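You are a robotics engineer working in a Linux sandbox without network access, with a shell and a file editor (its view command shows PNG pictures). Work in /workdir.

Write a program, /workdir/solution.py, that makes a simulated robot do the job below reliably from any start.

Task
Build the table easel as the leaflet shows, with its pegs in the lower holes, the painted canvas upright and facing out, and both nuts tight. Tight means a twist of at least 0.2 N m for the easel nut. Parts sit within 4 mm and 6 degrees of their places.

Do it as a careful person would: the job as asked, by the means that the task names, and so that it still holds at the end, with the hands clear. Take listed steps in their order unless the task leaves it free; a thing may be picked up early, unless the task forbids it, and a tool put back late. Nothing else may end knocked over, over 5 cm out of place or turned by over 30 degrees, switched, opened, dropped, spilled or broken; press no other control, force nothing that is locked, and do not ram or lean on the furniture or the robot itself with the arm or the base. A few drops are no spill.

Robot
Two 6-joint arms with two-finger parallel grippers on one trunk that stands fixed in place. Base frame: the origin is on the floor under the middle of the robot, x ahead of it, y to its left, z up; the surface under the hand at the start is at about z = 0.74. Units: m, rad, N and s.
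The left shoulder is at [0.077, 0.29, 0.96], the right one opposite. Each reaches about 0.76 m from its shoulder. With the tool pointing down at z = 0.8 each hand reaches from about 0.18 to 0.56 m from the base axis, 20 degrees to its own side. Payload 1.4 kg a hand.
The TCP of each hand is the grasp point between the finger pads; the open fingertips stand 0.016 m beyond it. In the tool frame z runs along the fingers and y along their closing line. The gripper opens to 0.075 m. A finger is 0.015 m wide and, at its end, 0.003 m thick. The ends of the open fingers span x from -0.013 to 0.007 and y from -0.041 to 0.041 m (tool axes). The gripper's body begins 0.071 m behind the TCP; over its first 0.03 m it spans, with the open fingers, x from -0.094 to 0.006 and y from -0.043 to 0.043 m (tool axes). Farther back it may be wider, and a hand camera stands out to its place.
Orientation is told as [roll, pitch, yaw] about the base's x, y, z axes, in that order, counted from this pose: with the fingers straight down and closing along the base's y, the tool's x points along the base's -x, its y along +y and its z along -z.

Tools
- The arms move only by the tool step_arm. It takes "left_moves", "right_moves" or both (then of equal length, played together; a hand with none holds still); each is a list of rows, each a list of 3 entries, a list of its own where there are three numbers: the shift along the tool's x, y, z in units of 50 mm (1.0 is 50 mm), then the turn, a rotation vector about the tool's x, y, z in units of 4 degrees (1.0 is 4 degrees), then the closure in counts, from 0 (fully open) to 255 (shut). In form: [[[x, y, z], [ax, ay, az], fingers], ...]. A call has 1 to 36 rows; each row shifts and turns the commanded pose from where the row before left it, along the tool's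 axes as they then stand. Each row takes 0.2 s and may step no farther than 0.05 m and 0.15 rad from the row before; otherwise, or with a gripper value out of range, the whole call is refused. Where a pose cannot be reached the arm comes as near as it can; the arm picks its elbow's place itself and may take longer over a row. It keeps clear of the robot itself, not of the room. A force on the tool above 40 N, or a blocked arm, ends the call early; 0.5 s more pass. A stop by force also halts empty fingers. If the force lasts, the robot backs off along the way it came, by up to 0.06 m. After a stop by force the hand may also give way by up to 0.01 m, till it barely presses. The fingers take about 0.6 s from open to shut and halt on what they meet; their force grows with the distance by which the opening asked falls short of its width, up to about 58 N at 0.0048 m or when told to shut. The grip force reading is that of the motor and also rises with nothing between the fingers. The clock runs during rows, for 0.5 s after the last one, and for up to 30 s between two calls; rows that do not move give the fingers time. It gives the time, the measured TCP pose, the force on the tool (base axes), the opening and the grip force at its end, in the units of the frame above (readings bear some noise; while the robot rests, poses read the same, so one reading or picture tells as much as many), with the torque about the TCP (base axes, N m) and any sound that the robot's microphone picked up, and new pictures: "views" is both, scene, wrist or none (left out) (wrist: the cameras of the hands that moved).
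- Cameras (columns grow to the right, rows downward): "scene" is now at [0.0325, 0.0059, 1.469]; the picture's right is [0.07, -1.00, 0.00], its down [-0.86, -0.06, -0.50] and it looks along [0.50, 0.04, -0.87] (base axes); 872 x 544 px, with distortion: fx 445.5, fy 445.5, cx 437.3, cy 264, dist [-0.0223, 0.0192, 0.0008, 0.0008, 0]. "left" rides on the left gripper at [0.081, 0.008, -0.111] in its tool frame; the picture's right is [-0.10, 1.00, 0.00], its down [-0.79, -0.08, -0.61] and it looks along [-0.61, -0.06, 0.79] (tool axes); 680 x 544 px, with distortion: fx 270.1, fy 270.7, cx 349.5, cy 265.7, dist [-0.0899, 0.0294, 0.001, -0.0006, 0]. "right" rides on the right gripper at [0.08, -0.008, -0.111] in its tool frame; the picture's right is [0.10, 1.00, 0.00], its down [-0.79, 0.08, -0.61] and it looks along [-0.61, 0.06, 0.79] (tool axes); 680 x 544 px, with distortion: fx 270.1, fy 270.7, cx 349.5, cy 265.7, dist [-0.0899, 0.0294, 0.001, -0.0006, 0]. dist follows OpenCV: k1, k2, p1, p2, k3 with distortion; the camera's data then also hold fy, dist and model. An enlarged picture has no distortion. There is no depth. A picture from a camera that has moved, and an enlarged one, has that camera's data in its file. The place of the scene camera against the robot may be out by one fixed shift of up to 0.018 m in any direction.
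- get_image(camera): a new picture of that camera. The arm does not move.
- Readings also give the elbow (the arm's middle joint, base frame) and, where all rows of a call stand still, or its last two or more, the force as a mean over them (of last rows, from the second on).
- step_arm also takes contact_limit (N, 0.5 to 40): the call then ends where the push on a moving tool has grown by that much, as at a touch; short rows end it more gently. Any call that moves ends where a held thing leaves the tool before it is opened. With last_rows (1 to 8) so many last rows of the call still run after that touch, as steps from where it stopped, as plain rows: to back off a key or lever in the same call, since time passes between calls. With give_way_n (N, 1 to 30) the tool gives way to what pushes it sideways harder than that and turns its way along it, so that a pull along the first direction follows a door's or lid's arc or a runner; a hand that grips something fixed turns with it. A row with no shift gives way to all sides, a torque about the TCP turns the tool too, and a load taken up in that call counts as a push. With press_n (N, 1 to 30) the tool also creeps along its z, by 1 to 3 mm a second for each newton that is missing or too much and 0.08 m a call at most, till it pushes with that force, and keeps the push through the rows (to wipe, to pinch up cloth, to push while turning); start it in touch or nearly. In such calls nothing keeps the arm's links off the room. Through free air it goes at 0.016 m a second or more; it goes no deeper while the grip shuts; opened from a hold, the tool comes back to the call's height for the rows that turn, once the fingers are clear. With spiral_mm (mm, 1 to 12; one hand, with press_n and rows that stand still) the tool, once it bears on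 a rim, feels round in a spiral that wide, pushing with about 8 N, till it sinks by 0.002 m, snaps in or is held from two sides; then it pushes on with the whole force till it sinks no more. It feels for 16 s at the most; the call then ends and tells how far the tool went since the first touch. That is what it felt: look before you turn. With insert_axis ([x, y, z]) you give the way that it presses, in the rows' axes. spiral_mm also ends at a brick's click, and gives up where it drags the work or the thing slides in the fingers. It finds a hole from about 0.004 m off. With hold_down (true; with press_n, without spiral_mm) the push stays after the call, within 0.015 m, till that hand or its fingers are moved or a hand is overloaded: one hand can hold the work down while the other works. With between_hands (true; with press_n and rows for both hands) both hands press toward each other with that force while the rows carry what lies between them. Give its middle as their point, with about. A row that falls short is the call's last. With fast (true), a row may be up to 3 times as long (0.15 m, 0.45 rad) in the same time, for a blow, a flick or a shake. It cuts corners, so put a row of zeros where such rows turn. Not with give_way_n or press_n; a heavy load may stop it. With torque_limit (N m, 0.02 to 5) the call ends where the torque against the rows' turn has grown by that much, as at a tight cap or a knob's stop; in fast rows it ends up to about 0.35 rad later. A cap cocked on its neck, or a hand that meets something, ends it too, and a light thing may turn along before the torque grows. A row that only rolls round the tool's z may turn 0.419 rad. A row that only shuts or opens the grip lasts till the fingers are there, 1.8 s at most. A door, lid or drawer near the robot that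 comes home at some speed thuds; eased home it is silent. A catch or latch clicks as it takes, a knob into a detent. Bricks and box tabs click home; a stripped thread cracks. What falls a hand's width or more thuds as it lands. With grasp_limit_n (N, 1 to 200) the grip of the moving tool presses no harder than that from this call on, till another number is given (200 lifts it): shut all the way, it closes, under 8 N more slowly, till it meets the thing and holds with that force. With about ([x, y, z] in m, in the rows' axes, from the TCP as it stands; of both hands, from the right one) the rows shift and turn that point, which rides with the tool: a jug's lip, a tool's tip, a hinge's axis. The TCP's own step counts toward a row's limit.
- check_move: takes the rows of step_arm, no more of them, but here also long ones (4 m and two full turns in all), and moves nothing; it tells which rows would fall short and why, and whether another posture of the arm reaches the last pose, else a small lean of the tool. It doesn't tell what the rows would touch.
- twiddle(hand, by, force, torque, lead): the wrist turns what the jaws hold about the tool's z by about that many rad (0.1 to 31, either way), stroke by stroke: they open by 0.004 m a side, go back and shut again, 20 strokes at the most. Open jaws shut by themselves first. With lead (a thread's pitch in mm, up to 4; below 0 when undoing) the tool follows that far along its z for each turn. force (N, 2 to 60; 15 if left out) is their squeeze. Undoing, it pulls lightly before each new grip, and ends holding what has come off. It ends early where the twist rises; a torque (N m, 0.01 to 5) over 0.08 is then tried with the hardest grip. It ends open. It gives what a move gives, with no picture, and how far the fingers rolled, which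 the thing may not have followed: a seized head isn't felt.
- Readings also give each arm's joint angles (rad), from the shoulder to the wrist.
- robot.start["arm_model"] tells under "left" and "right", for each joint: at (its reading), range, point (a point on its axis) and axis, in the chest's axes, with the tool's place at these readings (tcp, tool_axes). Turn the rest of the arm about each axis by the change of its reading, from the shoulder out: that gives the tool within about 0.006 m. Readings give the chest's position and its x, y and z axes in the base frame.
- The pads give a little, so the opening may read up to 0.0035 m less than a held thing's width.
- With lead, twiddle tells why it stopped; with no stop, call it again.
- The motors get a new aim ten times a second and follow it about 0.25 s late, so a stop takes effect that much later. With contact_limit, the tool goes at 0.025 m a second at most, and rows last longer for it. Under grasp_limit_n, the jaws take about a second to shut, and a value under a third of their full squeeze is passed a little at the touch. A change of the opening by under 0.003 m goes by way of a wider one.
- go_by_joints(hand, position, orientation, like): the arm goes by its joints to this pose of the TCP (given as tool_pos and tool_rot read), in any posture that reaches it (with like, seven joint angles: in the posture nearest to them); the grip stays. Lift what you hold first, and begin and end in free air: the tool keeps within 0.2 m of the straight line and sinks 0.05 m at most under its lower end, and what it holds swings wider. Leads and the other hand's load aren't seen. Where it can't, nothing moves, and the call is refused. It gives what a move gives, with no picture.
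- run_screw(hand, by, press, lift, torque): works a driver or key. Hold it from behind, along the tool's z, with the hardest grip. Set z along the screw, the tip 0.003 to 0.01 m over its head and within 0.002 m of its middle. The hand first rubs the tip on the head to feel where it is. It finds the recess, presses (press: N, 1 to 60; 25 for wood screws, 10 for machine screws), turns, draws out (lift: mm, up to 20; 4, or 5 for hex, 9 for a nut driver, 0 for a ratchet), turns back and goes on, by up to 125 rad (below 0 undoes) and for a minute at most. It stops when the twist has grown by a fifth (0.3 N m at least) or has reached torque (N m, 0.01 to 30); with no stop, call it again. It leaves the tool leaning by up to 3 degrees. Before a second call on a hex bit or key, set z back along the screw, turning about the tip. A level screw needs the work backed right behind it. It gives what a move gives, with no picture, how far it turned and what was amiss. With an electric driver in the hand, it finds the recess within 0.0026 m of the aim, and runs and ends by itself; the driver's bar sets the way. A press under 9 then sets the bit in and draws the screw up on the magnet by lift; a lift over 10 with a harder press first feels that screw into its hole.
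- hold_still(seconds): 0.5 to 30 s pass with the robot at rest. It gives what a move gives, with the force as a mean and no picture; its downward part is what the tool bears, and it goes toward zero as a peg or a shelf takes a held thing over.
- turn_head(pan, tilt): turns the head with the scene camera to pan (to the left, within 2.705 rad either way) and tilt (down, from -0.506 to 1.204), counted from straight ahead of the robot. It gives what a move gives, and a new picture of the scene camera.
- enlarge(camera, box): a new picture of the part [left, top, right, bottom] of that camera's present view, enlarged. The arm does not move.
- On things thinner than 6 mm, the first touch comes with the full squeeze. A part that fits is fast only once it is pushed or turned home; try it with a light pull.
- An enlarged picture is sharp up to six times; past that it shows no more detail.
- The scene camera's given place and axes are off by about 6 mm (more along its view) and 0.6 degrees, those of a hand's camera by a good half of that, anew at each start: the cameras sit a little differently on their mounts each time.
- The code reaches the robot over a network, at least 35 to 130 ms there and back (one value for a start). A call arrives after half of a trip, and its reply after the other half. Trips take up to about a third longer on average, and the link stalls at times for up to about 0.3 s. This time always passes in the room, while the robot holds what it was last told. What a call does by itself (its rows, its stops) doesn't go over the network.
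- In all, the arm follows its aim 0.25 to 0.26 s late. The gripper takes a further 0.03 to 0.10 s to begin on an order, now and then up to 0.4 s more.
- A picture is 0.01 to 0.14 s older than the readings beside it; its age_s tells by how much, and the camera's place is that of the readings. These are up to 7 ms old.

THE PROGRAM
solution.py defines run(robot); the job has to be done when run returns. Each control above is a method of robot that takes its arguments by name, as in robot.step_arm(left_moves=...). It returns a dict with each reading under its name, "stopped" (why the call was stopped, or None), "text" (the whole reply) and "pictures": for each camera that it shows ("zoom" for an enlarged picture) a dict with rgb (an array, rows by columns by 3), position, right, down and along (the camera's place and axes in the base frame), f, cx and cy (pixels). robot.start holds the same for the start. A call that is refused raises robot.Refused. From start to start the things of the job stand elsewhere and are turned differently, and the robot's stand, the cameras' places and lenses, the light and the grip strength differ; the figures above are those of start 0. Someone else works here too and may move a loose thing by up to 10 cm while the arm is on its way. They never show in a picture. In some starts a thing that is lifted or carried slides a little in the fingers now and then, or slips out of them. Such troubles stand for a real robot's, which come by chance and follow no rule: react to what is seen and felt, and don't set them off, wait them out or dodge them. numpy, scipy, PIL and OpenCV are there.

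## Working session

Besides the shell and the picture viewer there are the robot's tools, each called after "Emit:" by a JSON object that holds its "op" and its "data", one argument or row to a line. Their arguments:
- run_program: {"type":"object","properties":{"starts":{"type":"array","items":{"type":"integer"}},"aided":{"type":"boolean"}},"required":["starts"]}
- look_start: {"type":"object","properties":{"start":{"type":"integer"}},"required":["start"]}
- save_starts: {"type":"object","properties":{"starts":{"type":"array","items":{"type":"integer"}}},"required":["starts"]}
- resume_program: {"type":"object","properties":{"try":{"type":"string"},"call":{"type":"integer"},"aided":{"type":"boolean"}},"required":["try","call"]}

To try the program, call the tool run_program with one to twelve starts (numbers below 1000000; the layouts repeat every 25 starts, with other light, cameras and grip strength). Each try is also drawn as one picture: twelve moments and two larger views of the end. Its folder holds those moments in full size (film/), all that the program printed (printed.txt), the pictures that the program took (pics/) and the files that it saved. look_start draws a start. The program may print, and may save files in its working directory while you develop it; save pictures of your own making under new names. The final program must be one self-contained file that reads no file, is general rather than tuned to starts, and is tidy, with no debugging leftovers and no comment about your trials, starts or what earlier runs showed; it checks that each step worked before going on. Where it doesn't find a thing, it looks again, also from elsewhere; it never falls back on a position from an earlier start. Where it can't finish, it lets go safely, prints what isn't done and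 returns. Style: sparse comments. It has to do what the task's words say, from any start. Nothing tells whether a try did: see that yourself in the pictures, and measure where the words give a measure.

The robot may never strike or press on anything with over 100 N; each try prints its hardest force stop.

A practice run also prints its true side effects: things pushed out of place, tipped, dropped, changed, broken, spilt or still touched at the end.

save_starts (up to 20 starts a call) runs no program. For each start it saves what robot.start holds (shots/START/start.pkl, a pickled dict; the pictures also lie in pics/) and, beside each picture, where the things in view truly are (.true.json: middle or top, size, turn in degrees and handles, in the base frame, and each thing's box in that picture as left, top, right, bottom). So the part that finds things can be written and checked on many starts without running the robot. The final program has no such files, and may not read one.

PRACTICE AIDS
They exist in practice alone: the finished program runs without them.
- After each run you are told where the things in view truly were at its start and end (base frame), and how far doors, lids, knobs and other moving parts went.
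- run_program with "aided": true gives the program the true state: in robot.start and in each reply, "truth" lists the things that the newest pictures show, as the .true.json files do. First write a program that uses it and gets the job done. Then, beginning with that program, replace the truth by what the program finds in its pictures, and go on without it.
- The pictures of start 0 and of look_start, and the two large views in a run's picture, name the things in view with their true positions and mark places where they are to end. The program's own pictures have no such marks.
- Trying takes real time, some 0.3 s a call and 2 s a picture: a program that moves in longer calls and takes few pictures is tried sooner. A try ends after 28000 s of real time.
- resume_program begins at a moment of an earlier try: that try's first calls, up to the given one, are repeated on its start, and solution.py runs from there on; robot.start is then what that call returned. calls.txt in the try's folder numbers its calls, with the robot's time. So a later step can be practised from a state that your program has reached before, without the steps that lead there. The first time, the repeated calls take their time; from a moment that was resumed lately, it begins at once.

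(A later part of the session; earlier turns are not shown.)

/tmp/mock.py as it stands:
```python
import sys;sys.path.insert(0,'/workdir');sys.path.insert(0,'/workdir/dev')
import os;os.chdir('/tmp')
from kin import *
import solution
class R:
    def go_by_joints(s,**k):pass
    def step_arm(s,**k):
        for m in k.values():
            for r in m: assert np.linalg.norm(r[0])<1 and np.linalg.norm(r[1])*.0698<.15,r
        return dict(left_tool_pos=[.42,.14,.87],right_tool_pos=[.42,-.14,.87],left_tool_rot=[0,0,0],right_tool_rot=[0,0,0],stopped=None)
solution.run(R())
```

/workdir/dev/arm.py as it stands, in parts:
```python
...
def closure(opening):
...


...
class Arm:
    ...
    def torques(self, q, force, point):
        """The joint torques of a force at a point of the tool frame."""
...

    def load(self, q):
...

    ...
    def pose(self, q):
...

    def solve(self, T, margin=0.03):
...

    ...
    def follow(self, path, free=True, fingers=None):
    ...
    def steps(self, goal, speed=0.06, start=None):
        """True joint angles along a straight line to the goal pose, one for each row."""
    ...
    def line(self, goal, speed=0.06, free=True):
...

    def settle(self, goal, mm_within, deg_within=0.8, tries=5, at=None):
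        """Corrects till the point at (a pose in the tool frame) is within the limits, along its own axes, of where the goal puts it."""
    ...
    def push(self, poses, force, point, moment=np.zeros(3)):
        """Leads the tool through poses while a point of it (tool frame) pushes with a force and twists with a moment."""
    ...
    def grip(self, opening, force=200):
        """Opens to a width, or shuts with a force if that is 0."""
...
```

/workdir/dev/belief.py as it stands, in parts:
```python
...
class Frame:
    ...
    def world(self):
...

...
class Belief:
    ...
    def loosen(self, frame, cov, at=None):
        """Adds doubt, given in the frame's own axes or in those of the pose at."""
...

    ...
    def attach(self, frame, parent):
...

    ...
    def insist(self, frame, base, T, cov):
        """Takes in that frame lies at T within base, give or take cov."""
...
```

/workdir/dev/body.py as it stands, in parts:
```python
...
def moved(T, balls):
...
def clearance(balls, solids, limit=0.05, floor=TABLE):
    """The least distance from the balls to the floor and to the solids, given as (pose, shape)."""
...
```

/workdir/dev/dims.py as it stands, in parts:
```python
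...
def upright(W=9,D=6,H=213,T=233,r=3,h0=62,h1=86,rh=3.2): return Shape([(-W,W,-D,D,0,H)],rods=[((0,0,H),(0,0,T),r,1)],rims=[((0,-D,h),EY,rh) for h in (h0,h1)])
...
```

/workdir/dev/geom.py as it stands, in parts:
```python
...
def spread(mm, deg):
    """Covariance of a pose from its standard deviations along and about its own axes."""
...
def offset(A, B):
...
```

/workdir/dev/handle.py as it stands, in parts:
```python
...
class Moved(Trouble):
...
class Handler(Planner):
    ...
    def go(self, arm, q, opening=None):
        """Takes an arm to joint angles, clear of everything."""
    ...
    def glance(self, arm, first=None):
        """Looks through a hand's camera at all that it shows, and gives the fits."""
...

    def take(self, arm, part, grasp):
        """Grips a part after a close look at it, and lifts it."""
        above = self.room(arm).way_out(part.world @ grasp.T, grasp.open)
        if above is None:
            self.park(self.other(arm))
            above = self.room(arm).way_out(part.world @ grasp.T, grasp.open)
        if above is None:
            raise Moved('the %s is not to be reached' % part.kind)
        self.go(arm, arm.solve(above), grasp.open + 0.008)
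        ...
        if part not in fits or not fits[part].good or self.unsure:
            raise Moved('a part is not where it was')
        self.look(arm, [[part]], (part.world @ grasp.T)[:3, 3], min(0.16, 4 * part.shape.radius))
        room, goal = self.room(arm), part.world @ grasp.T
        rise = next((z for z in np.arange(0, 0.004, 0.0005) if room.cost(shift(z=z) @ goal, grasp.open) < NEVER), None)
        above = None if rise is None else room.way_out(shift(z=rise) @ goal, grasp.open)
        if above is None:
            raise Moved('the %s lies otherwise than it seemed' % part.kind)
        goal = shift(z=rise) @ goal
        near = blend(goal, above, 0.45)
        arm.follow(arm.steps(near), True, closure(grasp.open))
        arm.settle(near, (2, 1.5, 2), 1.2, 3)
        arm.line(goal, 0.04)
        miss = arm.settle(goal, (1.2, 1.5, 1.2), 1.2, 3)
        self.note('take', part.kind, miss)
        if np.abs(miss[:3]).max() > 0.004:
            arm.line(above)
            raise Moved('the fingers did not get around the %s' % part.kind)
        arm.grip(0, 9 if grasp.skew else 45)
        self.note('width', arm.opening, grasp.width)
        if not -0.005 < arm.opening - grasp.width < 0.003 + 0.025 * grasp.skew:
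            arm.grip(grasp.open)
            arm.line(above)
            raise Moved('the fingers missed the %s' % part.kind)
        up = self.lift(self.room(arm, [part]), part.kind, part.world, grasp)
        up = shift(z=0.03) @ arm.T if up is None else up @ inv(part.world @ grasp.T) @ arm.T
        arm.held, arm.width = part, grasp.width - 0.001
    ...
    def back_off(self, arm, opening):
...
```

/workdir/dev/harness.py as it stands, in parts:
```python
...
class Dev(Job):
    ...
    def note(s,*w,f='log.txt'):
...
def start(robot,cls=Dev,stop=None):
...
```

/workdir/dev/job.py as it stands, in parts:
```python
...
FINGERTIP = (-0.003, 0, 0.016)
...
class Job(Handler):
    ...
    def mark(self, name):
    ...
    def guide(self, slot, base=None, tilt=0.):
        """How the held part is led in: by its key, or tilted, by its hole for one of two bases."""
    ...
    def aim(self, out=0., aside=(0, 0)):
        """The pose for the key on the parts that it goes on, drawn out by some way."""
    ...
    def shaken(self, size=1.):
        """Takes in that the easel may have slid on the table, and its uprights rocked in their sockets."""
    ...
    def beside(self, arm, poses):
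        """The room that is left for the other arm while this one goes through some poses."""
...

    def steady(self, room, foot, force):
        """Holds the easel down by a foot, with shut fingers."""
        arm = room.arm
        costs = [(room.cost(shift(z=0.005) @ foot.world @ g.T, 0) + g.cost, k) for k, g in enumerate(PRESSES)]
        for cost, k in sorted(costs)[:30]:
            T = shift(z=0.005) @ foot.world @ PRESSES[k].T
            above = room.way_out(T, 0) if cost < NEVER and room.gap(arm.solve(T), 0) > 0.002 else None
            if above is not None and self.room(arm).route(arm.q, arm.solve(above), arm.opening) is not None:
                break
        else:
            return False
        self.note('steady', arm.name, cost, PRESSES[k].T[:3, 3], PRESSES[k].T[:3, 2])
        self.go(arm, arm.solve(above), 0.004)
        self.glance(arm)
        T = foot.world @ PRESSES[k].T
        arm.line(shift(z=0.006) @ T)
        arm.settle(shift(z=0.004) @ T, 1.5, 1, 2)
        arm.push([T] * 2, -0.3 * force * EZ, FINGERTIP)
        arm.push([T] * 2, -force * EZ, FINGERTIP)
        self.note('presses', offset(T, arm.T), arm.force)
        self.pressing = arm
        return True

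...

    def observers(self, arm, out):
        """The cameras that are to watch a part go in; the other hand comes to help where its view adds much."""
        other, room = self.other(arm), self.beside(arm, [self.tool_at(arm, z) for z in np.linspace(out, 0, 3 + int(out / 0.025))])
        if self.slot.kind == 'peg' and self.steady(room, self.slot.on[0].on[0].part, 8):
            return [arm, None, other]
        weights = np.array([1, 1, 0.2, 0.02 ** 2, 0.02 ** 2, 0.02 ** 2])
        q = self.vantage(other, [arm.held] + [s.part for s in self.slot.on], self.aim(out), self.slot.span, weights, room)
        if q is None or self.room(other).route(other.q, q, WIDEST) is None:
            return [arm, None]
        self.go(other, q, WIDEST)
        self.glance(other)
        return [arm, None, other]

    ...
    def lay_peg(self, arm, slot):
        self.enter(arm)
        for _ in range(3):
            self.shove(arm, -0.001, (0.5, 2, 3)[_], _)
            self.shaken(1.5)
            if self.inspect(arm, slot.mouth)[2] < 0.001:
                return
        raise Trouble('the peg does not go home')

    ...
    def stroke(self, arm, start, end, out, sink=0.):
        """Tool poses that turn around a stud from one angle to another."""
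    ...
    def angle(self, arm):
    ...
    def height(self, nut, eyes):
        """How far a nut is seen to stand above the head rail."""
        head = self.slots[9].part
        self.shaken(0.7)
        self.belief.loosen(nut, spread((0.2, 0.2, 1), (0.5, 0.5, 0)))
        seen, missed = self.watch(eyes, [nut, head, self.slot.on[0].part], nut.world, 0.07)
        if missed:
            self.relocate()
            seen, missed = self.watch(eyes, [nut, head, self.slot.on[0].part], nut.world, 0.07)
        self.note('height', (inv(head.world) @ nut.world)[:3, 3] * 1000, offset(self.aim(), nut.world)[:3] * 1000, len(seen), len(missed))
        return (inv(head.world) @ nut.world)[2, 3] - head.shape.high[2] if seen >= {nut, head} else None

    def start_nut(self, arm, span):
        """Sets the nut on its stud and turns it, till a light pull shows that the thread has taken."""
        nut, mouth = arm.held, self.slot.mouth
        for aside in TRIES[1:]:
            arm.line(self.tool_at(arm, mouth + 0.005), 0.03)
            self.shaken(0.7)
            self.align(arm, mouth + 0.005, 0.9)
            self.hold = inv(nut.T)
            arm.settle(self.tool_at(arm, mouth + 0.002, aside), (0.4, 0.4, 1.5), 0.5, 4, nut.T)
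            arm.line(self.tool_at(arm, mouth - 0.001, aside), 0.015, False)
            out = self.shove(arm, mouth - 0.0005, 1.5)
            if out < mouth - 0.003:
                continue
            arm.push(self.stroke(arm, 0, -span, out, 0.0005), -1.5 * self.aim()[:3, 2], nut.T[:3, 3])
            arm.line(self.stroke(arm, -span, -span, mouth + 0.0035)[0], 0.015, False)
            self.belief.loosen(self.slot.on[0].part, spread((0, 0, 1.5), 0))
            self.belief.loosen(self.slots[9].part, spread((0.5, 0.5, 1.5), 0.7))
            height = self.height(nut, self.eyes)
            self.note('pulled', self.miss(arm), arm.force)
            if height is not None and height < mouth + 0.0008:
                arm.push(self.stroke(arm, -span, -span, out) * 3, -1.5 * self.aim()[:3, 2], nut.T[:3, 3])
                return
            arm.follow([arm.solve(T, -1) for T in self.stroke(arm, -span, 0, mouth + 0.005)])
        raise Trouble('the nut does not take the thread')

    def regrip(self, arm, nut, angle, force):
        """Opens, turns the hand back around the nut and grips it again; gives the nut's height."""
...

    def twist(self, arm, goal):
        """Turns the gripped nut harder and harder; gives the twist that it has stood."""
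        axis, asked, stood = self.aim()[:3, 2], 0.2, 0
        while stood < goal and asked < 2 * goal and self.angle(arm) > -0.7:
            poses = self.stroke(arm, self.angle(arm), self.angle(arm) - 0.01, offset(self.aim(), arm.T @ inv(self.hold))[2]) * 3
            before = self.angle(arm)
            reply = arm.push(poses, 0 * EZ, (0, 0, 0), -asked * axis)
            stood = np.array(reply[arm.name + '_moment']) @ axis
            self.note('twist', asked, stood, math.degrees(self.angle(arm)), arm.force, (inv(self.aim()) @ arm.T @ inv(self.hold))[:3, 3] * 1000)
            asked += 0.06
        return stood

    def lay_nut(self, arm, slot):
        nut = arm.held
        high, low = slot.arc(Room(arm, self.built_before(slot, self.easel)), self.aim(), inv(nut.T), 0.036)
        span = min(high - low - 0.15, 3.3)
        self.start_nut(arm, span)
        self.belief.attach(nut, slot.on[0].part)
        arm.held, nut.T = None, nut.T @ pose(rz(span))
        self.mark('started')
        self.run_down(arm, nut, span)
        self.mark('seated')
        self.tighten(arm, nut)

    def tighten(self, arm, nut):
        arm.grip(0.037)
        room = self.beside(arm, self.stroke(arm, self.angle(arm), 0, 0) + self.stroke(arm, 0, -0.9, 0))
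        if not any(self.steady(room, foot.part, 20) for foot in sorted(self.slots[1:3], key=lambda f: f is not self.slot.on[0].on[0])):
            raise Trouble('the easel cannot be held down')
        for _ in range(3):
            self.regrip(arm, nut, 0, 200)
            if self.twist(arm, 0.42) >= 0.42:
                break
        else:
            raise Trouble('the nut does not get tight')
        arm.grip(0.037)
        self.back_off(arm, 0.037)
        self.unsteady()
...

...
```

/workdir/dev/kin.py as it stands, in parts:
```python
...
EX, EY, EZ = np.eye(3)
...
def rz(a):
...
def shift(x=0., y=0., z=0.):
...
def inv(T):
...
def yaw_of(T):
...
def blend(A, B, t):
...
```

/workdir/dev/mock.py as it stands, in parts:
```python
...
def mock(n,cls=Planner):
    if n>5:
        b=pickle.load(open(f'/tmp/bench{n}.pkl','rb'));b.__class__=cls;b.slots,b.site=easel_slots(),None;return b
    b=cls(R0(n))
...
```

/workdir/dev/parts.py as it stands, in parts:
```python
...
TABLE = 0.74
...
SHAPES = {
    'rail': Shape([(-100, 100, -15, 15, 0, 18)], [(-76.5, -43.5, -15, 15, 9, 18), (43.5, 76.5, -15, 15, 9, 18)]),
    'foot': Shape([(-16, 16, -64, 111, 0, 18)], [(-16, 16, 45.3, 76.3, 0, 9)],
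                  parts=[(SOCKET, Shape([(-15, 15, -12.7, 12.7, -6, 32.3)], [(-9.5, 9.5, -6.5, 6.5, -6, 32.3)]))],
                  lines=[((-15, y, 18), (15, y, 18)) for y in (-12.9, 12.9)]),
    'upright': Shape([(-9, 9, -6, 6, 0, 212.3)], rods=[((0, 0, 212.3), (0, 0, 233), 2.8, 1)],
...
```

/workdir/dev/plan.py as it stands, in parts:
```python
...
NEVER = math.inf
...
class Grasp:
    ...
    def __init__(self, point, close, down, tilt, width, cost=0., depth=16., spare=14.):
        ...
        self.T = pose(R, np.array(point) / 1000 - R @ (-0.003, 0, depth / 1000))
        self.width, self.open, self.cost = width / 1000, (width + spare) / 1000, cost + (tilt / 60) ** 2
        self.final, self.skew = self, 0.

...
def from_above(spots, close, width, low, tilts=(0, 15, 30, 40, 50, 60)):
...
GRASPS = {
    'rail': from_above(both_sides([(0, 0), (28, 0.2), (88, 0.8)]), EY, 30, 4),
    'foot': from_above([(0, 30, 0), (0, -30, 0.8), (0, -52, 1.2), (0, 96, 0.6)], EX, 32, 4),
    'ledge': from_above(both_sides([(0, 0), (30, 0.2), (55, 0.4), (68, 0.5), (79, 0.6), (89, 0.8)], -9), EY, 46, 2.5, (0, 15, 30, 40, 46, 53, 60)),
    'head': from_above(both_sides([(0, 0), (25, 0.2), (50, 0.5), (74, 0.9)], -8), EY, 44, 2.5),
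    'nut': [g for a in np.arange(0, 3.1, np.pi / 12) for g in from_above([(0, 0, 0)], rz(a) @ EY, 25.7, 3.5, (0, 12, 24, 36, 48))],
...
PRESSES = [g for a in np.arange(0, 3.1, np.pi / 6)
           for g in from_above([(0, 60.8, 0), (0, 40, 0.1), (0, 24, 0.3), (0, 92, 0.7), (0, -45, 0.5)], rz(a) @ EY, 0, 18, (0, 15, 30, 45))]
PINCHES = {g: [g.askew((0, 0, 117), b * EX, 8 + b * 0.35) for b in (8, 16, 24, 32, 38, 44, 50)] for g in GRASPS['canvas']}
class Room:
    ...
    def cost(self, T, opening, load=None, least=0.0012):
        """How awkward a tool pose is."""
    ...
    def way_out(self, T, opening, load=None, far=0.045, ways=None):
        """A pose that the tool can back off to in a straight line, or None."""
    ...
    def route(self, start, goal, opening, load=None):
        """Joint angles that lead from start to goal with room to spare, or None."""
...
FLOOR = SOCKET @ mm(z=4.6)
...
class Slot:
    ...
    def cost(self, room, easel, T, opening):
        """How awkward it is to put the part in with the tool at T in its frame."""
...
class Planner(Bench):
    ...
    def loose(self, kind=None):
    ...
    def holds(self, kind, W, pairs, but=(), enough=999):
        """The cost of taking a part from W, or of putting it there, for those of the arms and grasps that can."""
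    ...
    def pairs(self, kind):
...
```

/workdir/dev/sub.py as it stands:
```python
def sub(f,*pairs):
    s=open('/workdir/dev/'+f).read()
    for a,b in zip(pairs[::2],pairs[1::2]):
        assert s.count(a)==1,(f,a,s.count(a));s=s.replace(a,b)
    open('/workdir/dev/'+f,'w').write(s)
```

View /workdir/runs/033_start4/film.png

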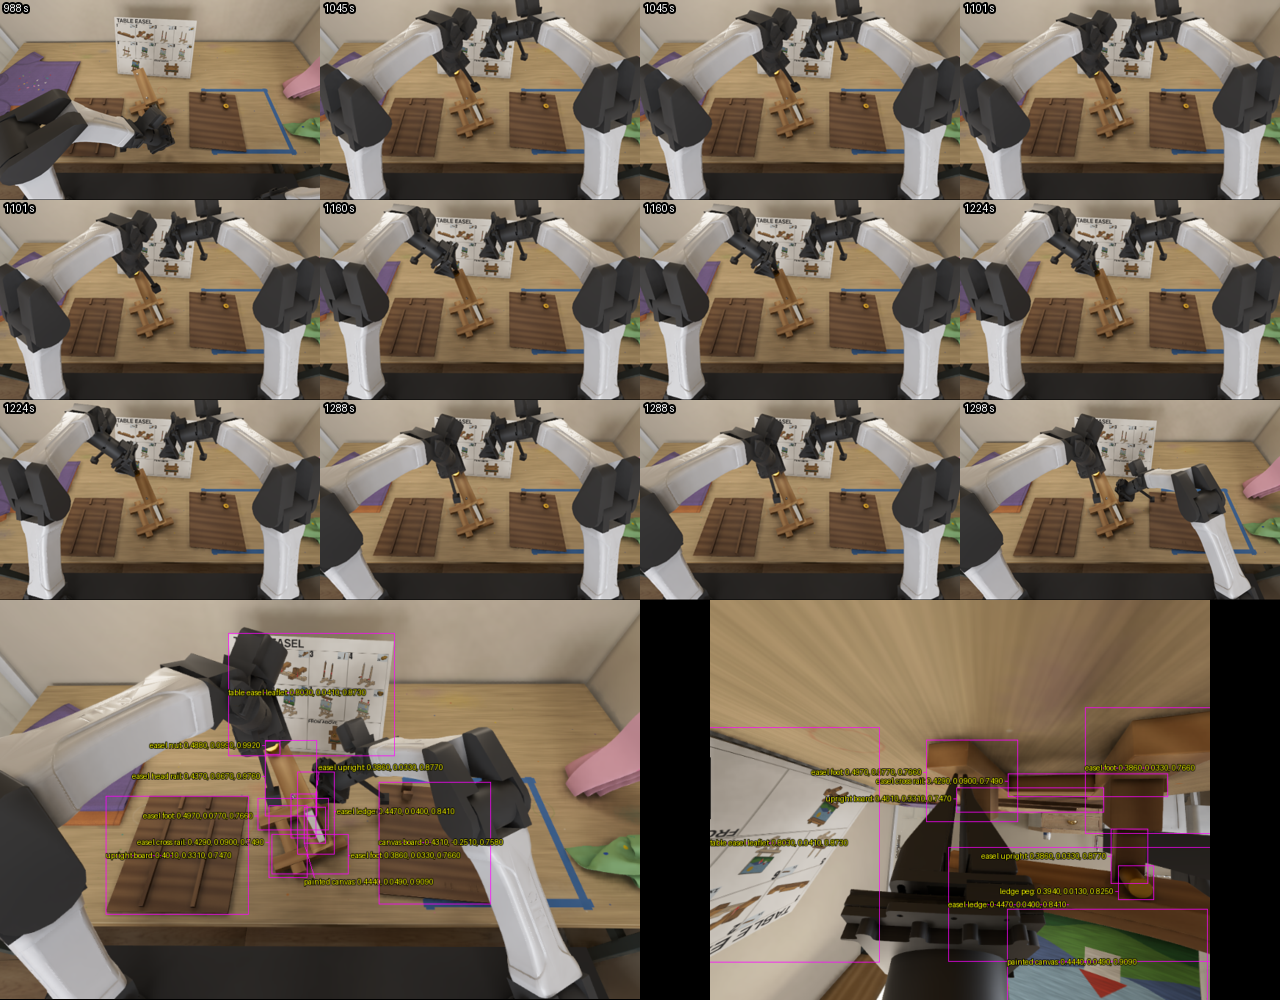

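```bash
cd /workdir/dev; export OMP_NUM_THREADS=1 OPENBLAS_NUM_THREADS=1; cat > /tmp/a.py <<'E'
import sys;sys.path.insert(0,'/workdir/dev')
from harness import *
j=pickle.load(open('/workdir/runs/033_start4/ck_763.pkl','rb'));a=j.arms[1]
for F in (8,14,17,20):
    more=a.torques(a.q,-F*EZ,FINGERTIP)*(1/STIFFNESS+GIVE);print(F,more,gap(fk(a.side,a.q),fk(a.side,a.q+more)))
# grips for steadying
arm=j.arms[0]
for si in (10,11):
  for side_arm in (0,):
    slot=j.slots[si];j.guide(slot)
    poses=[j.aim(0)@pose(rz(-t))@j.hold for t in np.arange(0,1.2,.2)]
    room=j.beside(arm,poses)
    for k in (0,1,2):
        part=j.slots[k].part
        c=sorted((room.cost(part.world@g.T,g.open)+g.cost,i) for i,g in enumerate(GRASPS[part.kind]))
        c=[(round(x,2),np.round(GRASPS[part.kind][i].T[:3,3]*1e3).tolist(),round(math.degrees(math.acos(-GRASPS[part.kind][i].T[2,2])))) for x,i in c if x<NEVER and room.way_out(part.world@GRASPS[part.kind][i].T,GRASPS[part.kind][i].open) is not None]
        print(si,k,c[:5])
        if k:
            c=sorted((room.cost(shift(z=.005)@part.world@g.T,0)+g.cost,i) for i,g in enumerate(PRESSES))
            print('   press',[(round(x,2),np.round(PRESSES[i].T[:3,3]*1e3).tolist(),round(math.degrees(math.acos(-PRESSES[i].T[2,2])))) for x,i in c if x<NEVER][:5])
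E
python /tmp/a.py
```

```text
8 [ 0.      0.0554  0.0324  0.0789 -0.0645  0.0004] (np.float64(0.06110050378139557), np.float64(0.17849545868182531))
14 [ 0.      0.097   0.0568  0.138  -0.1129  0.0008] (np.float64(0.10584111117315233), np.float64(0.31228371675824007))
17 [ 0.      0.1177  0.0689  0.1676 -0.1371  0.0009] (np.float64(0.12777800354851604), np.float64(0.37912670459346215))
20 [ 0.      0.1385  0.0811  0.1972 -0.1613  0.0011] (np.float64(0.14938703945464307), np.float64(0.44592401075006577))
10 0 []
10 1 []
   press [(np.float64(1.15), [-7.0, -57.0, 32.0], 45), (np.float64(1.37), [-12.0, -52.0, 32.0], 45), (np.float64(2.56), [-8.0, 97.0, 36.0], 45)]
10 2 [(np.float64(1.14), [0.0, -35.0, 23.0], 30), (np.float64(1.53), [0.0, -57.0, 23.0], 30), (np.float64(1.72), [0.0, -65.0, 19.0], 40)]
   press [(np.float64(0.78), [-5.0, 69.0, 36.0], 45), (np.float64(0.83), [-0.0, -50.0, 37.0], 30), (np.float64(0.87), [-5.0, 48.0, 36.0], 45), (np.float64(0.88), [3.0, -50.0, 37.0], 30), (np.float64(1.11), [-12.0, -52.0, 32.0], 45)]
11 0 []
11 1 []
   press [(np.float64(1.15), [-7.0, -57.0, 32.0], 45), (np.float64(1.37), [-12.0, -52.0, 32.0], 45)]
11 2 [(np.float64(1.14), [0.0, -35.0, 23.0], 30), (np.float64(1.53), [0.0, -57.0, 23.0], 30), (np.float64(1.72), [0.0, -65.0, 19.0], 40)]
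   press [(np.float64(0.83), [-0.0, -50.0, 37.0], 30), (np.float64(0.88), [3.0, -50.0, 37.0], 30), (np.float64(1.11), [-12.0, -52.0, 32.0], 45), (np.float64(1.12), [-7.0, -57.0, 32.0], 45), (np.float64(1.13), [-0.0, -58.0, 32.0], 45)]
```

```bash
cd /workdir/dev; python - <<'E'
from sub import sub
s=open('job.py').read()
a=s.index('    def steady(self'); b=s.index('    def observers(self')
s=s[:a]+'''    def steady(self, room, feet, grasps):
        """Holds the easel down by a foot: in a grip, or under shut fingers."""
        arm, options = room.arm, [(foot, g) for foot in feet for g in grasps]
        rise = shift(z=0.005 * (grasps is PRESSES))
        costs = [room.cost(rise @ foot.world @ g.T, g.open) + g.cost for foot, g in options]
        for k in np.argsort(costs)[:30]:
            foot, grasp = options[k]
            above = room.way_out(rise @ foot.world @ grasp.T, grasp.open) if costs[k] < NEVER else None
            if above is not None and self.room(arm).route(arm.q, arm.solve(above), arm.opening) is not None:
                break
        else:
            return False
        self.note('steady', arm.name, costs[k], grasp.T[:3, 3], grasp.T[:3, 2])
        self.go(arm, arm.solve(above), grasp.open + 0.004)
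        self.glance(arm, foot)
        self.pressing, T = arm, foot.world @ grasp.T
        if grasp.width:
            self.surround(arm, foot, grasp, T, above)
            arm.grip(0)
            T = arm.T
        else:
            arm.line(shift(z=0.006) @ T)
            arm.settle(shift(z=0.004) @ T, 1.5, 1, 2)
        arm.push([T] * 2, -2.5 * EZ, FINGERTIP)
        arm.push([T] * 2, -8 * EZ, FINGERTIP)
        self.note('presses', offset(T, arm.T), arm.force, arm.opening)
        return True

    def unsteady(self):
        arm, self.pressing = self.pressing, None
        if arm:
            arm.push([arm.T] * 2, 0 * EZ, FINGERTIP)
            if arm.opening > 0.02:
                arm.grip(arm.opening + 0.014)
            arm.line(shift(z=0.005) @ arm.T, free=False)
            self.back_off(arm, arm.opening)

'''+s[b:]
open('job.py','w').write(s)
sub('job.py',"self.steady(room, self.slot.on[0].on[0].part, 8)","self.steady(room, [self.slot.on[0].on[0].part], PRESSES)",
"""        if not any(self.steady(room, foot.part, 20) for foot in sorted(self.slots[1:3], key=lambda f: f is not self.slot.on[0].on[0])):
""","""        if not any(self.steady(room, [s.part for s in self.slots[1:3]], grasps) for grasps in (GRASPS['foot'], PRESSES)):
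""",
"""            self.belief.loosen(self.slot.on[0].part, spread((0, 0, 1.5), 0))
            self.belief.loosen(self.slots[9].part, spread((0.5, 0.5, 1.5), 0.7))
            height = self.height(nut, self.eyes)
            self.note('pulled', self.miss(arm), arm.force)
""","""            upright = self.slot.on[0]
            self.belief.loosen(upright.part, spread((0, 0, 2), 0))
            height = self.height(nut, self.eyes)
            self.belief.loosen(upright.part, spread((0, 0, 3), 0))
            self.belief.insist(upright.part, upright.on[0].part, FLOOR, spread((300, 300, 0.2), 300))
            self.note('pulled', self.miss(arm), arm.force)
""",
"""        self.shaken(0.7)
        self.belief.loosen(nut, spread((0.2, 0.2, 1), (0.5, 0.5, 0)))
""","""        self.shaken(0.7)
        self.belief.loosen(head, spread((0.1, 0.1, 0.02), (0.3, 0.05, 0.2)), self.aim())
        self.belief.loosen(nut, spread((0.1, 0.1, 0.8), (0.3, 0.3, 0)))
""",
"""        self.start_nut(arm, span)
""","""        self.belief.attach(self.slots[9].part, slot.on[0].part)
        self.start_nut(arm, span)
""")
sub('plan.py',"for g in from_above([(0, 60.8, 0), (0, 40, 0.1), (0, 24, 0.3), (0, 92, 0.7), (0, -45, 0.5)], rz(a) @ EY, 0, 18, (0, 15, 30, 45))]",
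"for g in from_above([(0, 60.8, 0), (0, 40, 0.1), (0, 24, 0.3), (0, 92, 0.7), (0, -45, 0.5)], rz(a) @ EY, 0, 18, (0, 15, 30, 45))]",
"self.width, self.open, self.cost = width / 1000, (width + spare) / 1000,","self.width, self.open, self.cost = width / 1000, (width + spare * (width > 0)) / 1000,")
sub('handle.py',"""        goal = shift(z=rise) @ goal
        near = blend(goal, above, 0.45)
        arm.follow(arm.steps(near), True, closure(grasp.open))
        arm.settle(near, (2, 1.5, 2), 1.2, 3)
        arm.line(goal, 0.04)
        miss = arm.settle(goal, (1.2, 1.5, 1.2), 1.2, 3)
        self.note('take', part.kind, miss)
        if np.abs(miss[:3]).max() > 0.004:
            arm.line(above)
            raise Moved('the fingers did not get around the %s' % part.kind)
""","""        self.surround(arm, part, grasp, shift(z=rise) @ goal, above)
""","""    def take(self, arm, part, grasp):""","""    def surround(self, arm, part, grasp, goal, above):
        near = blend(goal, above, 0.45)
        arm.follow(arm.steps(near), True, closure(grasp.open))
        arm.settle(near, (2, 1.5, 2), 1.2, 3)
        arm.line(goal, 0.04)
        miss = arm.settle(goal, (1.2, 1.5, 1.2), 1.2, 3)
        self.note('take', part.kind, miss)
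        if np.abs(miss[:3]).max() > 0.004:
            arm.line(above)
            raise Moved('the fingers did not get around the %s' % part.kind)

    def take(self, arm, part, grasp):""")
E
cat > /workdir/solution.py <<'E'
import sys;sys.path.insert(0,'/workdir/dev')
from harness import *
class X(Dev):
    def build(s):
        arm=s.arms[0];nut=[t for t in s.things if t.kind=='nut' and t.parent][0]
        head=s.slots[9].part
        for sl in (s.slots[3],s.slots[4]):
            s.belief.put(sl.part,sl.on[0].part,pose(sl.part.T[:3,:3],FLOOR[:3,3]),spread((.6,.6,.2),1))
        s.belief.put(head,s.slots[3].part,mm(-60,0,212.3),spread((.7,.7,.2),(1.5,.3,1)))
        s.belief.put(nut,s.slots[3].part,mm(0,0,226.4),spread((.3,.3,.7),(1,1,0)))
        arm.grip(.037)
        room = s.beside(arm, s.stroke(arm, s.angle(arm), 0, 0) + s.stroke(arm, 0, -0.9, 0))
        s.note(s.steady(room,[x.part for x in s.slots[1:3]],GRASPS['foot']))
        s.regrip(arm,nut,-.15,200);s.mark('steadied')
        s.twist(arm,.42)
        s.regrip(arm,nut,-.4,200)
        axis=s.aim()[:3,2]
        for asked in np.arange(.1,.62,.05):
            a=s.angle(arm);r=arm.push(s.stroke(arm,a,a+.005,0)*3,0*EZ,(0,0,0),asked*axis)
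            s.note('undo',asked,np.array(r['left_moment'])@axis,np.array(r['right_moment'])@axis,math.degrees(s.angle(arm)))
            if s.angle(arm)>-.15:break
        s.regrip(arm,nut,0,200)
        s.twist(arm,.7);s.note(s.reply['right_moment'])
        s.regrip(arm,nut,0,200)
        s.twist(arm,1.1);s.note(s.reply['right_moment'])
        s.regrip(arm,nut,0,200)
        arm.grip(.037);s.back_off(arm,.037);s.unsteady()
def run(robot):
    start(robot,X)
E
python -c "import harness"
```

```text
(no output)
```

Emit:
{"op": "resume_program", "data": {
  "try": "/workdir/runs/033_start4",
  "call": 753
}}

```text
start 4: the program ran to its end; ended at 1408 s after 105 calls; force stops 0; side effects: easel foot2 is still touched; easel nut2 is still touched; easel head is still touched; easel post2 does not stay where it was left; easel head does not stay where it was left; easel nut2 does not stay where it was left; picture: runs/034_start4/film.png
truly, at the start (base frame, m): easel cross rail middle [0.543, 0.031, 0.749], turned 57.0 degrees; easel foot middle [0.388, -0.153, 0.772], turned -95.0 degrees; easel upright middle [0.276, 0.332, 0.76], turned -1.0 degrees; ledge peg middle [0.313, -0.272, 0.752], turned -95.0 degrees; easel foot middle [0.383, -0.218, 0.772], turned -95.0 degrees; easel upright middle [0.326, 0.332, 0.76], turned -1.0 degrees; ledge peg middle [0.309, -0.326, 0.752], turned -95.0 degrees; easel ledge middle [0.445, 0.38, 0.764], turned 95.0 degrees; painted canvas middle [0.546, -0.261, 0.81], turned -95.0 degrees; easel head rail middle [0.582, 0.353, 0.751], turned -61.0 degrees; easel nut middle [0.489, -0.314, 0.753], turned -49.0 degrees; easel nut middle [0.429, -0.039, 0.747], turned -89.0 degrees; canvas board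 middle [0.428, -0.251, 0.758], turned -95.0 degrees; upright board middle [0.401, 0.331, 0.747], turned -91.0 degrees
truly, at the end (base frame, m): easel cross rail middle [0.429, 0.089, 0.749], turned 20.0 degrees; easel foot middle [0.498, 0.073, 0.766], turned 19.0 degrees; easel upright middle [0.389, 0.031, 0.878], turned 21.0 degrees; easel foot middle [0.386, 0.033, 0.766], turned 21.0 degrees; easel upright middle [0.502, 0.071, 0.878], turned 19.0 degrees; easel ledge middle [0.45, 0.036, 0.842], turned 20.0 degrees; painted canvas middle [0.451, 0.042, 0.91], turned 21.0 degrees; easel head rail middle [0.446, 0.059, 0.979], turned 20.0 degrees; easel nut middle [0.493, -0.315, 0.753], turned -49.0 degrees; easel nut middle [0.499, 0.089, 0.993], turned 21.0 degrees; canvas board middle [0.431, -0.251, 0.758], turned -95.0 degrees; upright board middle [0.401, 0.331, 0.747], turned -91.0 degrees; table easel leaflet middle [0.803, 0.041, 0.873], turned -95.0 degrees
 %s arm was stopped: %s' % (self.name, reply['stopped']))
arm.Trouble: the left arm was stopped: stopped in row 3 (left hand): the held thing left the tool; the commanded pose is now the measured one

end 858 1408 s sim, 369 s real
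```

```bash
cd /workdir/runs/034_start4; cut -c1-150 log.txt | grep -v anchor | tail -90
```

```text
753 1285s RESUMED /workdir/runs/033_start4 753
756 1287s steady right 1.138 [ 0.     -0.0354  0.0229] [ 0.     0.5   -0.866]
764 1302s take foot [0.3 -0.4 0.0|0.1 0.0 0.2]
768 1306s presses [-0.0 0.1 0.3|0.0 0.1 0.0] [0.9 0.1 7.5] 0.0314
768 1306s True
772 1310s height [60.024  -0.6413 14.0663] [-0.0021 -0.0309  0.2199] 2 0
775 1313s MARK steadied 22:21:06 cpu 3 rss 127
776 1315s twist 0.2 0.07142 -9.168 [ 1.6 -1.3  1. ] [ 0.8059 -0.1367  0.9569]
777 1316s twist 0.26 0.09833 -10.23 [ 3.  -1.2  0.4] [ 0.2046 -0.3986  1.1676]
778 1317s twist 0.32 0.1728 -11.13 [ 1.2 -1.2 -0.1] [ 0.261  -1.001   0.8945]
779 1318s twist 0.38 0.1641 -12.56 [ 2.  -1.8  0.6] [-0.0288 -1.6564  0.9083]
780 1320s twist 0.44 0.186 -14.29 [ 2.2 -2.   0.1] [-0.251  -2.4815  0.9117]
781 1321s twist 0.5 0.2152 -16.04 [ 2.9 -1.9  1.7] [-0.3687 -2.2899  1.1167]
782 1322s twist 0.56 0.2077 -18.12 [ 2.6 -0.9  0.8] [-0.1711 -2.9038  1.0893]
783 1323s twist 0.62 0.1748 -20.7 [ 2.7 -1.8  0.7] [-0.2787 -3.8296  0.9092]
784 1325s twist 0.68 0.2201 -23.12 [ 2.7 -2.   0.2] [-0.0157 -4.6501  0.9591]
785 1326s twist 0.74 0.2739 -26.22 [ 3.1 -2.   0.3] [-0.2227 -5.0579  1.0731]
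786 1327s twist 0.8 0.3179 -29.3 [ 3.  -2.7 -0.1] [-0.2768 -5.0257  1.1746]
791 1331s height [59.7856 -0.8657 14.1862] [-0.0598 -0.085   0.406 ] 2 0
795 1336s undo 0.1 -0.09909 -0.03391 -22.61
796 1337s undo 0.15 -0.1123 -0.03442 -21.83
797 1338s undo 0.2 -0.1311 -0.0353 -21.13
798 1340s undo 0.25 -0.1114 0.01123 -20.1
799 1341s undo 0.3 -0.1149 0.009202 -18.99
800 1342s undo 0.35 -0.1422 0.04797 -17.81
801 1344s undo 0.4 -0.1965 0.06136 -16.66
802 1345s undo 0.45 -0.1373 0.05536 -15.19
803 1346s undo 0.5 -0.1102 0.03433 -13.16
804 1347s undo 0.55 -0.2104 0.05816 -11.4
805 1348s undo 0.6 -0.2188 0.09821 -9.599
810 1352s relocate True [0.4309 0.0839 0.7399] 0.3888
811 1352s height [60.1816 -1.0051 14.7389] [ 0.034  -0.0581  1.1735] 2 0
816 1358s twist 0.2 0.09364 -0.6632 [ 2.1 -1.9 -0.1] [ 0.0003 -0.237   1.5945]
817 1360s twist 0.26 0.115 -1.664 [ 1.9 -0.5 -0.4] [-0.7054 -0.1051  1.4911]
818 1361s twist 0.32 0.1427 -2.819 [ 2.1 -2.1  0.4] [-0.7351 -0.6247  1.5104]
819 1362s twist 0.38 0.1607 -4.023 [ 1.9 -1.8  1.7] [-1.4876 -0.7919  1.4704]
820 1363s twist 0.44 0.2126 -5.847 [ 1.8 -2.6  1.4] [-1.7704 -1.6457  1.1601]
821 1365s twist 0.5 0.2422 -7.595 [ 1.8 -2.8  2.1] [-2.1828 -2.3222  1.2066]
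822 1366s twist 0.56 0.2637 -9.594 [ 2.2 -2.5  1.3] [-2.6751 -2.7457  1.3015]
823 1367s twist 0.62 0.287 -11.87 [ 1.7 -2.9  1.3] [-3.5057 -3.5488  1.3539]
824 1368s twist 0.68 0.3358 -14.37 [ 2.5 -2.9  0.4] [-3.9178 -4.6116  1.3015]
825 1370s twist 0.74 0.326 -17.08 [ 2.7 -3.2  0.3] [-4.2097 -5.4227  1.178 ]
826 1371s twist 0.8 0.344 -19.74 [ 1.6 -2.7  0.3] [-4.3806 -6.3922  1.2488]
827 1372s twist 0.86 0.3675 -22.97 [ 2.6 -2.4 -0.3] [-4.7791 -6.884   1.2538]
828 1374s twist 0.92 0.4186 -26.17 [ 3.3 -2.9  1.1] [-4.8913 -7.1764  0.797 ]
829 1375s twist 0.98 0.5191 -29.72 [ 2.8 -2.6 -0.1] [-4.6607 -7.3921  0.8068]
830 1376s twist 1.04 0.4643 -33.6 [ 2.3 -3.4 -0.2] [-4.657  -8.333   0.7975]
831 1377s twist 1.1 0.4143 -37.63 [ 3.2 -2.6 -0.7] [-4.4981 -8.9256  0.7704]
832 1378s twist 1.16 0.5419 -41.86 [ 1.9 -1.5  0. ] [-4.2484 -9.5043  0.6241]
832 1378s [0.04, -0.1, -0.24]
837 1382s relocate True [0.4313 0.0821 0.74  ] 0.3461
838 1382s height [60.0262 -0.8422 13.9947] [-0.0473 -0.0144  0.3854] 2 0
842 1388s twist 0.2 0.1955 -0.9233 [ 2.5 -2.3  1.9] [-0.3417 -1.0079  0.7858]
843 1389s twist 0.26 0.2582 -1.564 [ 2.4 -3.   1.2] [-0.1803 -0.8962  0.7181]
844 1390s twist 0.32 0.3515 -2.087 [ 2.1 -2.9  1.3] [-0.3299 -0.7086  0.7857]
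845 1392s twist 0.38 0.3461 -2.855 [ 2.6 -3.2  1.2] [-0.3839 -1.3005  0.732 ]
846 1393s twist 0.44 0.3871 -3.764 [ 1.8 -1.8  0.1] [-0.7047 -1.8091  0.3786]
847 1394s twist 0.5 0.4277 -4.911 [ 2.  -2.5  0.4] [-0.5978 -2.617   0.4266]
848 1395s twist 0.56 0.4351 -6.225 [ 2.  -2.6  1.1] [-0.6271 -3.2166  0.7494]
849 1397s twist 0.62 0.4814 -7.858 [ 4.7 -2.9  1. ] [-1.3579 -4.0632  0.8358]
850 1398s twist 0.68 0.4834 -9.43 [ 3.  -3.   0.4] [-1.0142 -4.3824  0.5336]
851 1399s twist 0.74 0.4717 -11.32 [ 2.2 -2.8  0.5] [-1.2622 -4.9324  0.6474]
852 1400s twist 0.8 0.4768 -13.35 [ 2.9 -2.8  0.5] [-1.8719 -5.7352  0.6438]
853 1402s twist 0.86 0.4715 -15.89 [ 2.4 -1.6  0.8] [-2.5771 -6.1328  0.4918]
854 1403s twist 0.92 0.3225 -19.26 [ 1.4 -1.6  0.1] [-3.2409 -6.2169  0.4276]
855 1404s twist 0.98 0.2074 -23.78 [ 2.  -1.3  1.4] [-4.2732 -5.4792  0.4821]
856 1405s twist 1.04 0.3244 -28.24 [ 2.2 -1.4  2.2] [-5.3699 -5.562   0.386 ]
857 1407s twist 1.1 0.3682 -33.14 [ 2.2 -2.3  1.3] [-5.757  -4.558   0.3852]
858 1408s STOPPED step_arm stopped in row 3 (left hand): the held thing left the tool; the commanded pose is now the measured one
858 1408s Traceback (most recent call last):
  File "/workdir/dev/harness.py", line 49, in start
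    try:j.build()
        ~~~~~~~^^
  File "solution.py", line 25, in build
    s.twist(arm,1.1);s.note(s.reply['right_moment'])
    ~~~~~~~^^^^^^^^^
  File "/workdir/dev/job.py", line 374, in twist
    reply = arm.push(poses, 0 * EZ, (0, 0, 0), -asked * axis)
  File "/workdir/dev/arm.py", line 225, in push
    return self.check(self.send([q + more for q in self.aims(path)[0]]))
           ~~~~~~~~~~^^^^^^^^^^^^^^^^^^^^^^^^^^^^^^^^^^^^^^^^^^^^^^^^^^^
  File "/workdir/dev/arm.py", line 185, in check
    raise Trouble('the %s arm was stopped: %s' % (self.name, reply['stopped']))
arm.Trouble: the left arm was stopped: stopped in row 3 (left hand): the held thing left the tool; the commanded pose is now the measured one

858 1408s MARK failed 22:26:14 cpu 5 rss 128
```

```bash
cd /workdir/dev; export OMP_NUM_THREADS=1 OPENBLAS_NUM_THREADS=1; python - <<'E'
s=open('job.py').read()
a=s.index('    def twist(self'); b=s.index('    def lay_nut(self')
s=s[:a]+'''    def twist(self, arm, goal):
        """Turns the gripped nut on in small steps; tells whether it has come to stand the twist."""
        axis, out = self.aim()[:3, 2], offset(self.aim(), arm.T @ inv(self.hold))[2]
        felt = [0.1, 0.1]
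        while np.mean(felt[-2:]) < goal and self.angle(arm) > -0.65 and len(felt) < 24:
            poses = self.stroke(arm, self.angle(arm), self.angle(arm) - 0.045, out) * 3
            reply = arm.push(poses, 0 * EZ, (0, 0, 0), (0.06 - np.mean(felt[-2:])) * axis)
            felt.append(np.array(reply[arm.name + '_moment']) @ axis)
            self.note('twist', felt[-1], math.degrees(self.angle(arm)), arm.force, (inv(self.aim()) @ arm.T @ inv(self.hold))[:3, 3] * 1000)
        return np.mean(felt[-2:]) >= goal

'''+s[b:]
open('job.py','w').write(s)
from sub import sub
sub('job.py',"""        for _ in range(3):
            self.regrip(arm, nut, 0, 200)
            if self.twist(arm, 0.42) >= 0.42:
                break
""","""        for goal in (0.4, 0.4, 0.38, 0.35, 0.33):
            self.regrip(arm, nut, -0.1, 200)
            if self.twist(arm, goal):
                break
""")
E
cat > /tmp/g1.py <<'E'
import sys;sys.path.insert(0,'/workdir/dev')
from mock import *
for n in range(12):
    b=mock(n);out=[]
    for t in b.loose():
        if t.kind in('upright','peg'):continue
        h=b.holds(t.kind,t.world,b.pairs(t.kind),[t],3)
        if len(h)<3:
            keep=b.things;b.things=[t];h2=b.holds(t.kind,t.world,b.pairs(t.kind),[t],3);b.things=keep
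            tilt=math.degrees(math.acos(min(1,t.world[2,2])))
            out.append(f'{t.kind} {np.round(t.middle,3)} yaw {math.degrees(yaw_of(t.world)):.0f} tilt {tilt:.0f} n={len(h)} alone={len(h2)}')
    print(n,sorted(t.kind for t in b.loose() if t.kind not in('upright','peg','canvas')),*out,sep='\n    ')
E
ls /tmp/bench*.pkl; python /tmp/g1.py
```

```text
/tmp/bench0.pkl
/tmp/bench10.pkl
/tmp/bench11.pkl
/tmp/bench3.pkl
/tmp/bench4.pkl
/tmp/bench6.pkl
/tmp/bench7.pkl
/tmp/bench8.pkl
/tmp/bench9.pkl
0
    ['foot', 'foot', 'head', 'ledge', 'nut', 'nut', 'rail']
    ledge [0.661 0.233 0.75 ] yaw 89 tilt 0 n=0 alone=0
1
    ['foot', 'foot', 'head', 'ledge', 'nut', 'nut', 'rail']
    foot [ 0.68  -0.095  0.766] yaw -158 tilt 0 n=0 alone=0
    head [0.39  0.135 0.747] yaw -179 tilt 11 n=0 alone=0
    nut [ 0.595 -0.115  0.75 ] yaw -139 tilt 0 n=0 alone=3
2
    ['foot', 'foot', 'head', 'ledge', 'nut', 'nut', 'rail']
    nut [ 0.683 -0.228  0.747] yaw 168 tilt 0 n=0 alone=3
3
    ['foot', 'foot', 'head', 'ledge', 'nut', 'nut', 'rail']
    rail [0.617 0.041 0.749] yaw -91 tilt 0 n=0 alone=0
    nut [0.718 0.041 0.747] yaw 34 tilt 0 n=0 alone=0
4
    ['foot', 'foot', 'head', 'ledge', 'nut', 'nut', 'rail']
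5
    ['foot', 'foot', 'head', 'ledge', 'nut', 'nut', 'rail']
6
    ['foot', 'foot', 'head', 'ledge', 'nut', 'nut', 'rail']
    foot [ 0.541 -0.576  0.763] yaw 89 tilt 0 n=0 alone=0
    head [0.7   0.139 0.756] yaw 104 tilt 11 n=0 alone=0
    nut [ 0.52  -0.176  0.743] yaw 3 tilt 1 n=0 alone=0
7
    ['foot', 'foot', 'head', 'ledge', 'nut', 'nut', 'rail']
    rail [0.416 0.063 0.744] yaw 149 tilt 1 n=0 alone=0
    head [0.679 0.175 0.745] yaw -92 tilt 11 n=0 alone=0
    nut [ 0.516 -0.326  0.748] yaw -0 tilt 1 n=0 alone=3
    nut [ 0.592 -0.36   0.747] yaw 0 tilt 2 n=0 alone=3
8
    ['foot', 'foot', 'head', 'ledge', 'nut', 'nut', 'rail']
    rail [0.625 0.02  0.741] yaw 127 tilt 1 n=0 alone=0
    nut [ 0.304 -0.305  0.741] yaw 2 tilt 2 n=0 alone=0
    nut [ 0.534 -0.508  0.744] yaw 5 tilt 2 n=0 alone=0
9
    ['foot', 'head', 'ledge', 'nut', 'nut', 'rail']
    nut [ 0.466 -0.154  0.742] yaw 3 tilt 1 n=0 alone=0
    nut [ 0.604 -0.42   0.748] yaw 0 tilt 1 n=0 alone=3
10
    ['foot', 'foot', 'head', 'ledge', 'nut', 'nut']
    foot [ 0.53  -0.221  0.766] yaw -90 tilt 0 n=0 alone=3
    nut [0.532 0.06  0.743] yaw 3 tilt 2 n=0 alone=0
    nut [ 0.483 -0.446  0.744] yaw 3 tilt 2 n=0 alone=0
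11
    ['foot', 'foot', 'head', 'ledge', 'nut', 'rail']
    foot [ 0.516 -0.024  0.766] yaw 56 tilt 13 n=0 alone=0
    rail [0.563 0.115 0.742] yaw 164 tilt 1 n=0 alone=0
    nut [0.642 0.026 0.743] yaw -5 tilt 2 n=0 alone=0
```

```bash
cd /workdir/dev; export OMP_NUM_THREADS=1 OPENBLAS_NUM_THREADS=1; cat truth.py; sed -i 's/b.slots,b.site=easel_slots(),None;return b/b.slots,b.site=easel_slots(),None;return fix(b)/' mock.py; cat >> mock.py <<'E'
def fix(b):
    for t in b.things:t.shape=SHAPES[t.kind]
    for a in b.arms:a.angles=[0]*7
    for t in b.boards:t.T[2,3]=TABLE
    for t in b.loose():
        if t.kind in('canvas','upright','peg'):
            bd=b.boards[t.kind!='upright'];L=inv(bd.T)@t.T;L[2,3]={'canvas':.006,'peg':.0125,'upright':.02}[t.kind];t.T=bd.T@L;continue
        if t.world[2,2]>math.cos(.06):t.T=pose(rz(yaw_of(t.T)),t.T[:3,3])
        balls,under=moved(t.world,SKIN[t.kind]),[x.solid for x in b.boards]
        dz=next(dz for dz in np.arange(.03,-.02,-.0005) if clearance(balls+(0,0,dz,0),under)<-.0007);t.T=shift(z=dz+.0005)@t.T
    return b
E
sed -i "s/(74, 0.9)\], -8), EY, 44, 2.5)/(74, 0.9)], -8), EY, 44, 4.5)/" plan.py; python /tmp/g1.py
```

```text
from belief import *
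from parts import *
import json
KIND={'easel cross rail':'rail','easel foot':'foot','easel upright':'upright','ledge peg':'peg','easel ledge':'ledge','painted canvas':'canvas','easel head rail':'head','easel nut':'nut','canvas board':'canvas board','upright board':'upright board'}
def true_things(start): return json.load(open(f'/workdir/shots/{start%25}/pics/000_scene.true.json'))['things']
def true_frames(things):
    out=[]
    for t in things:
        k=KIND.get(t['name'])
        if k is None: continue
        S=SHAPES[k];R=rz(math.radians(t['yaw']))
        if k=='upright': R=R@rx(math.pi/2)@rz(math.pi)
        if k=='head' and 8<t['tilt']<13: R=R@rx(-.19)
        f=Frame(pose(R,np.array(t['centre'])-R@S.centre),None,k);f.tilt=t['tilt'];out.append(f)
    return out
0
    ['foot', 'foot', 'head', 'ledge', 'nut', 'nut', 'rail']
    ledge [0.661 0.233 0.75 ] yaw 89 tilt 0 n=0 alone=0
1
    ['foot', 'foot', 'head', 'ledge', 'nut', 'nut', 'rail']
    foot [ 0.68  -0.095  0.766] yaw -158 tilt 0 n=0 alone=0
    nut [ 0.595 -0.115  0.75 ] yaw -139 tilt 0 n=0 alone=3
2
    ['foot', 'foot', 'head', 'ledge', 'nut', 'nut', 'rail']
    nut [ 0.683 -0.228  0.747] yaw 168 tilt 0 n=0 alone=3
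3
    ['foot', 'foot', 'head', 'ledge', 'nut', 'nut', 'rail']
    rail [0.617 0.041 0.749] yaw -91 tilt 0 n=0 alone=0
    nut [0.718 0.041 0.747] yaw 34 tilt 0 n=0 alone=0
4
    ['foot', 'foot', 'head', 'ledge', 'nut', 'nut', 'rail']
5
    ['foot', 'foot', 'head', 'ledge', 'nut', 'nut', 'rail']
6
    ['foot', 'foot', 'head', 'ledge', 'nut', 'nut', 'rail']
    head [0.701 0.139 0.755] yaw 104 tilt 11 n=0 alone=0
7
    ['foot', 'foot', 'head', 'ledge', 'nut', 'nut', 'rail']
    head [0.679 0.175 0.749] yaw -92 tilt 11 n=0 alone=0
    nut [ 0.591 -0.36   0.753] yaw 0 tilt 0 n=2 alone=3
8
    ['foot', 'foot', 'head', 'ledge', 'nut', 'nut', 'rail']
9
    ['foot', 'head', 'ledge', 'nut', 'nut', 'rail']
10
    ['foot', 'foot', 'head', 'ledge', 'nut', 'nut']
11
    ['foot', 'foot', 'head', 'ledge', 'nut', 'rail']
    ledge [0.587 0.346 0.765] yaw -85 tilt 0 n=0 alone=0
```

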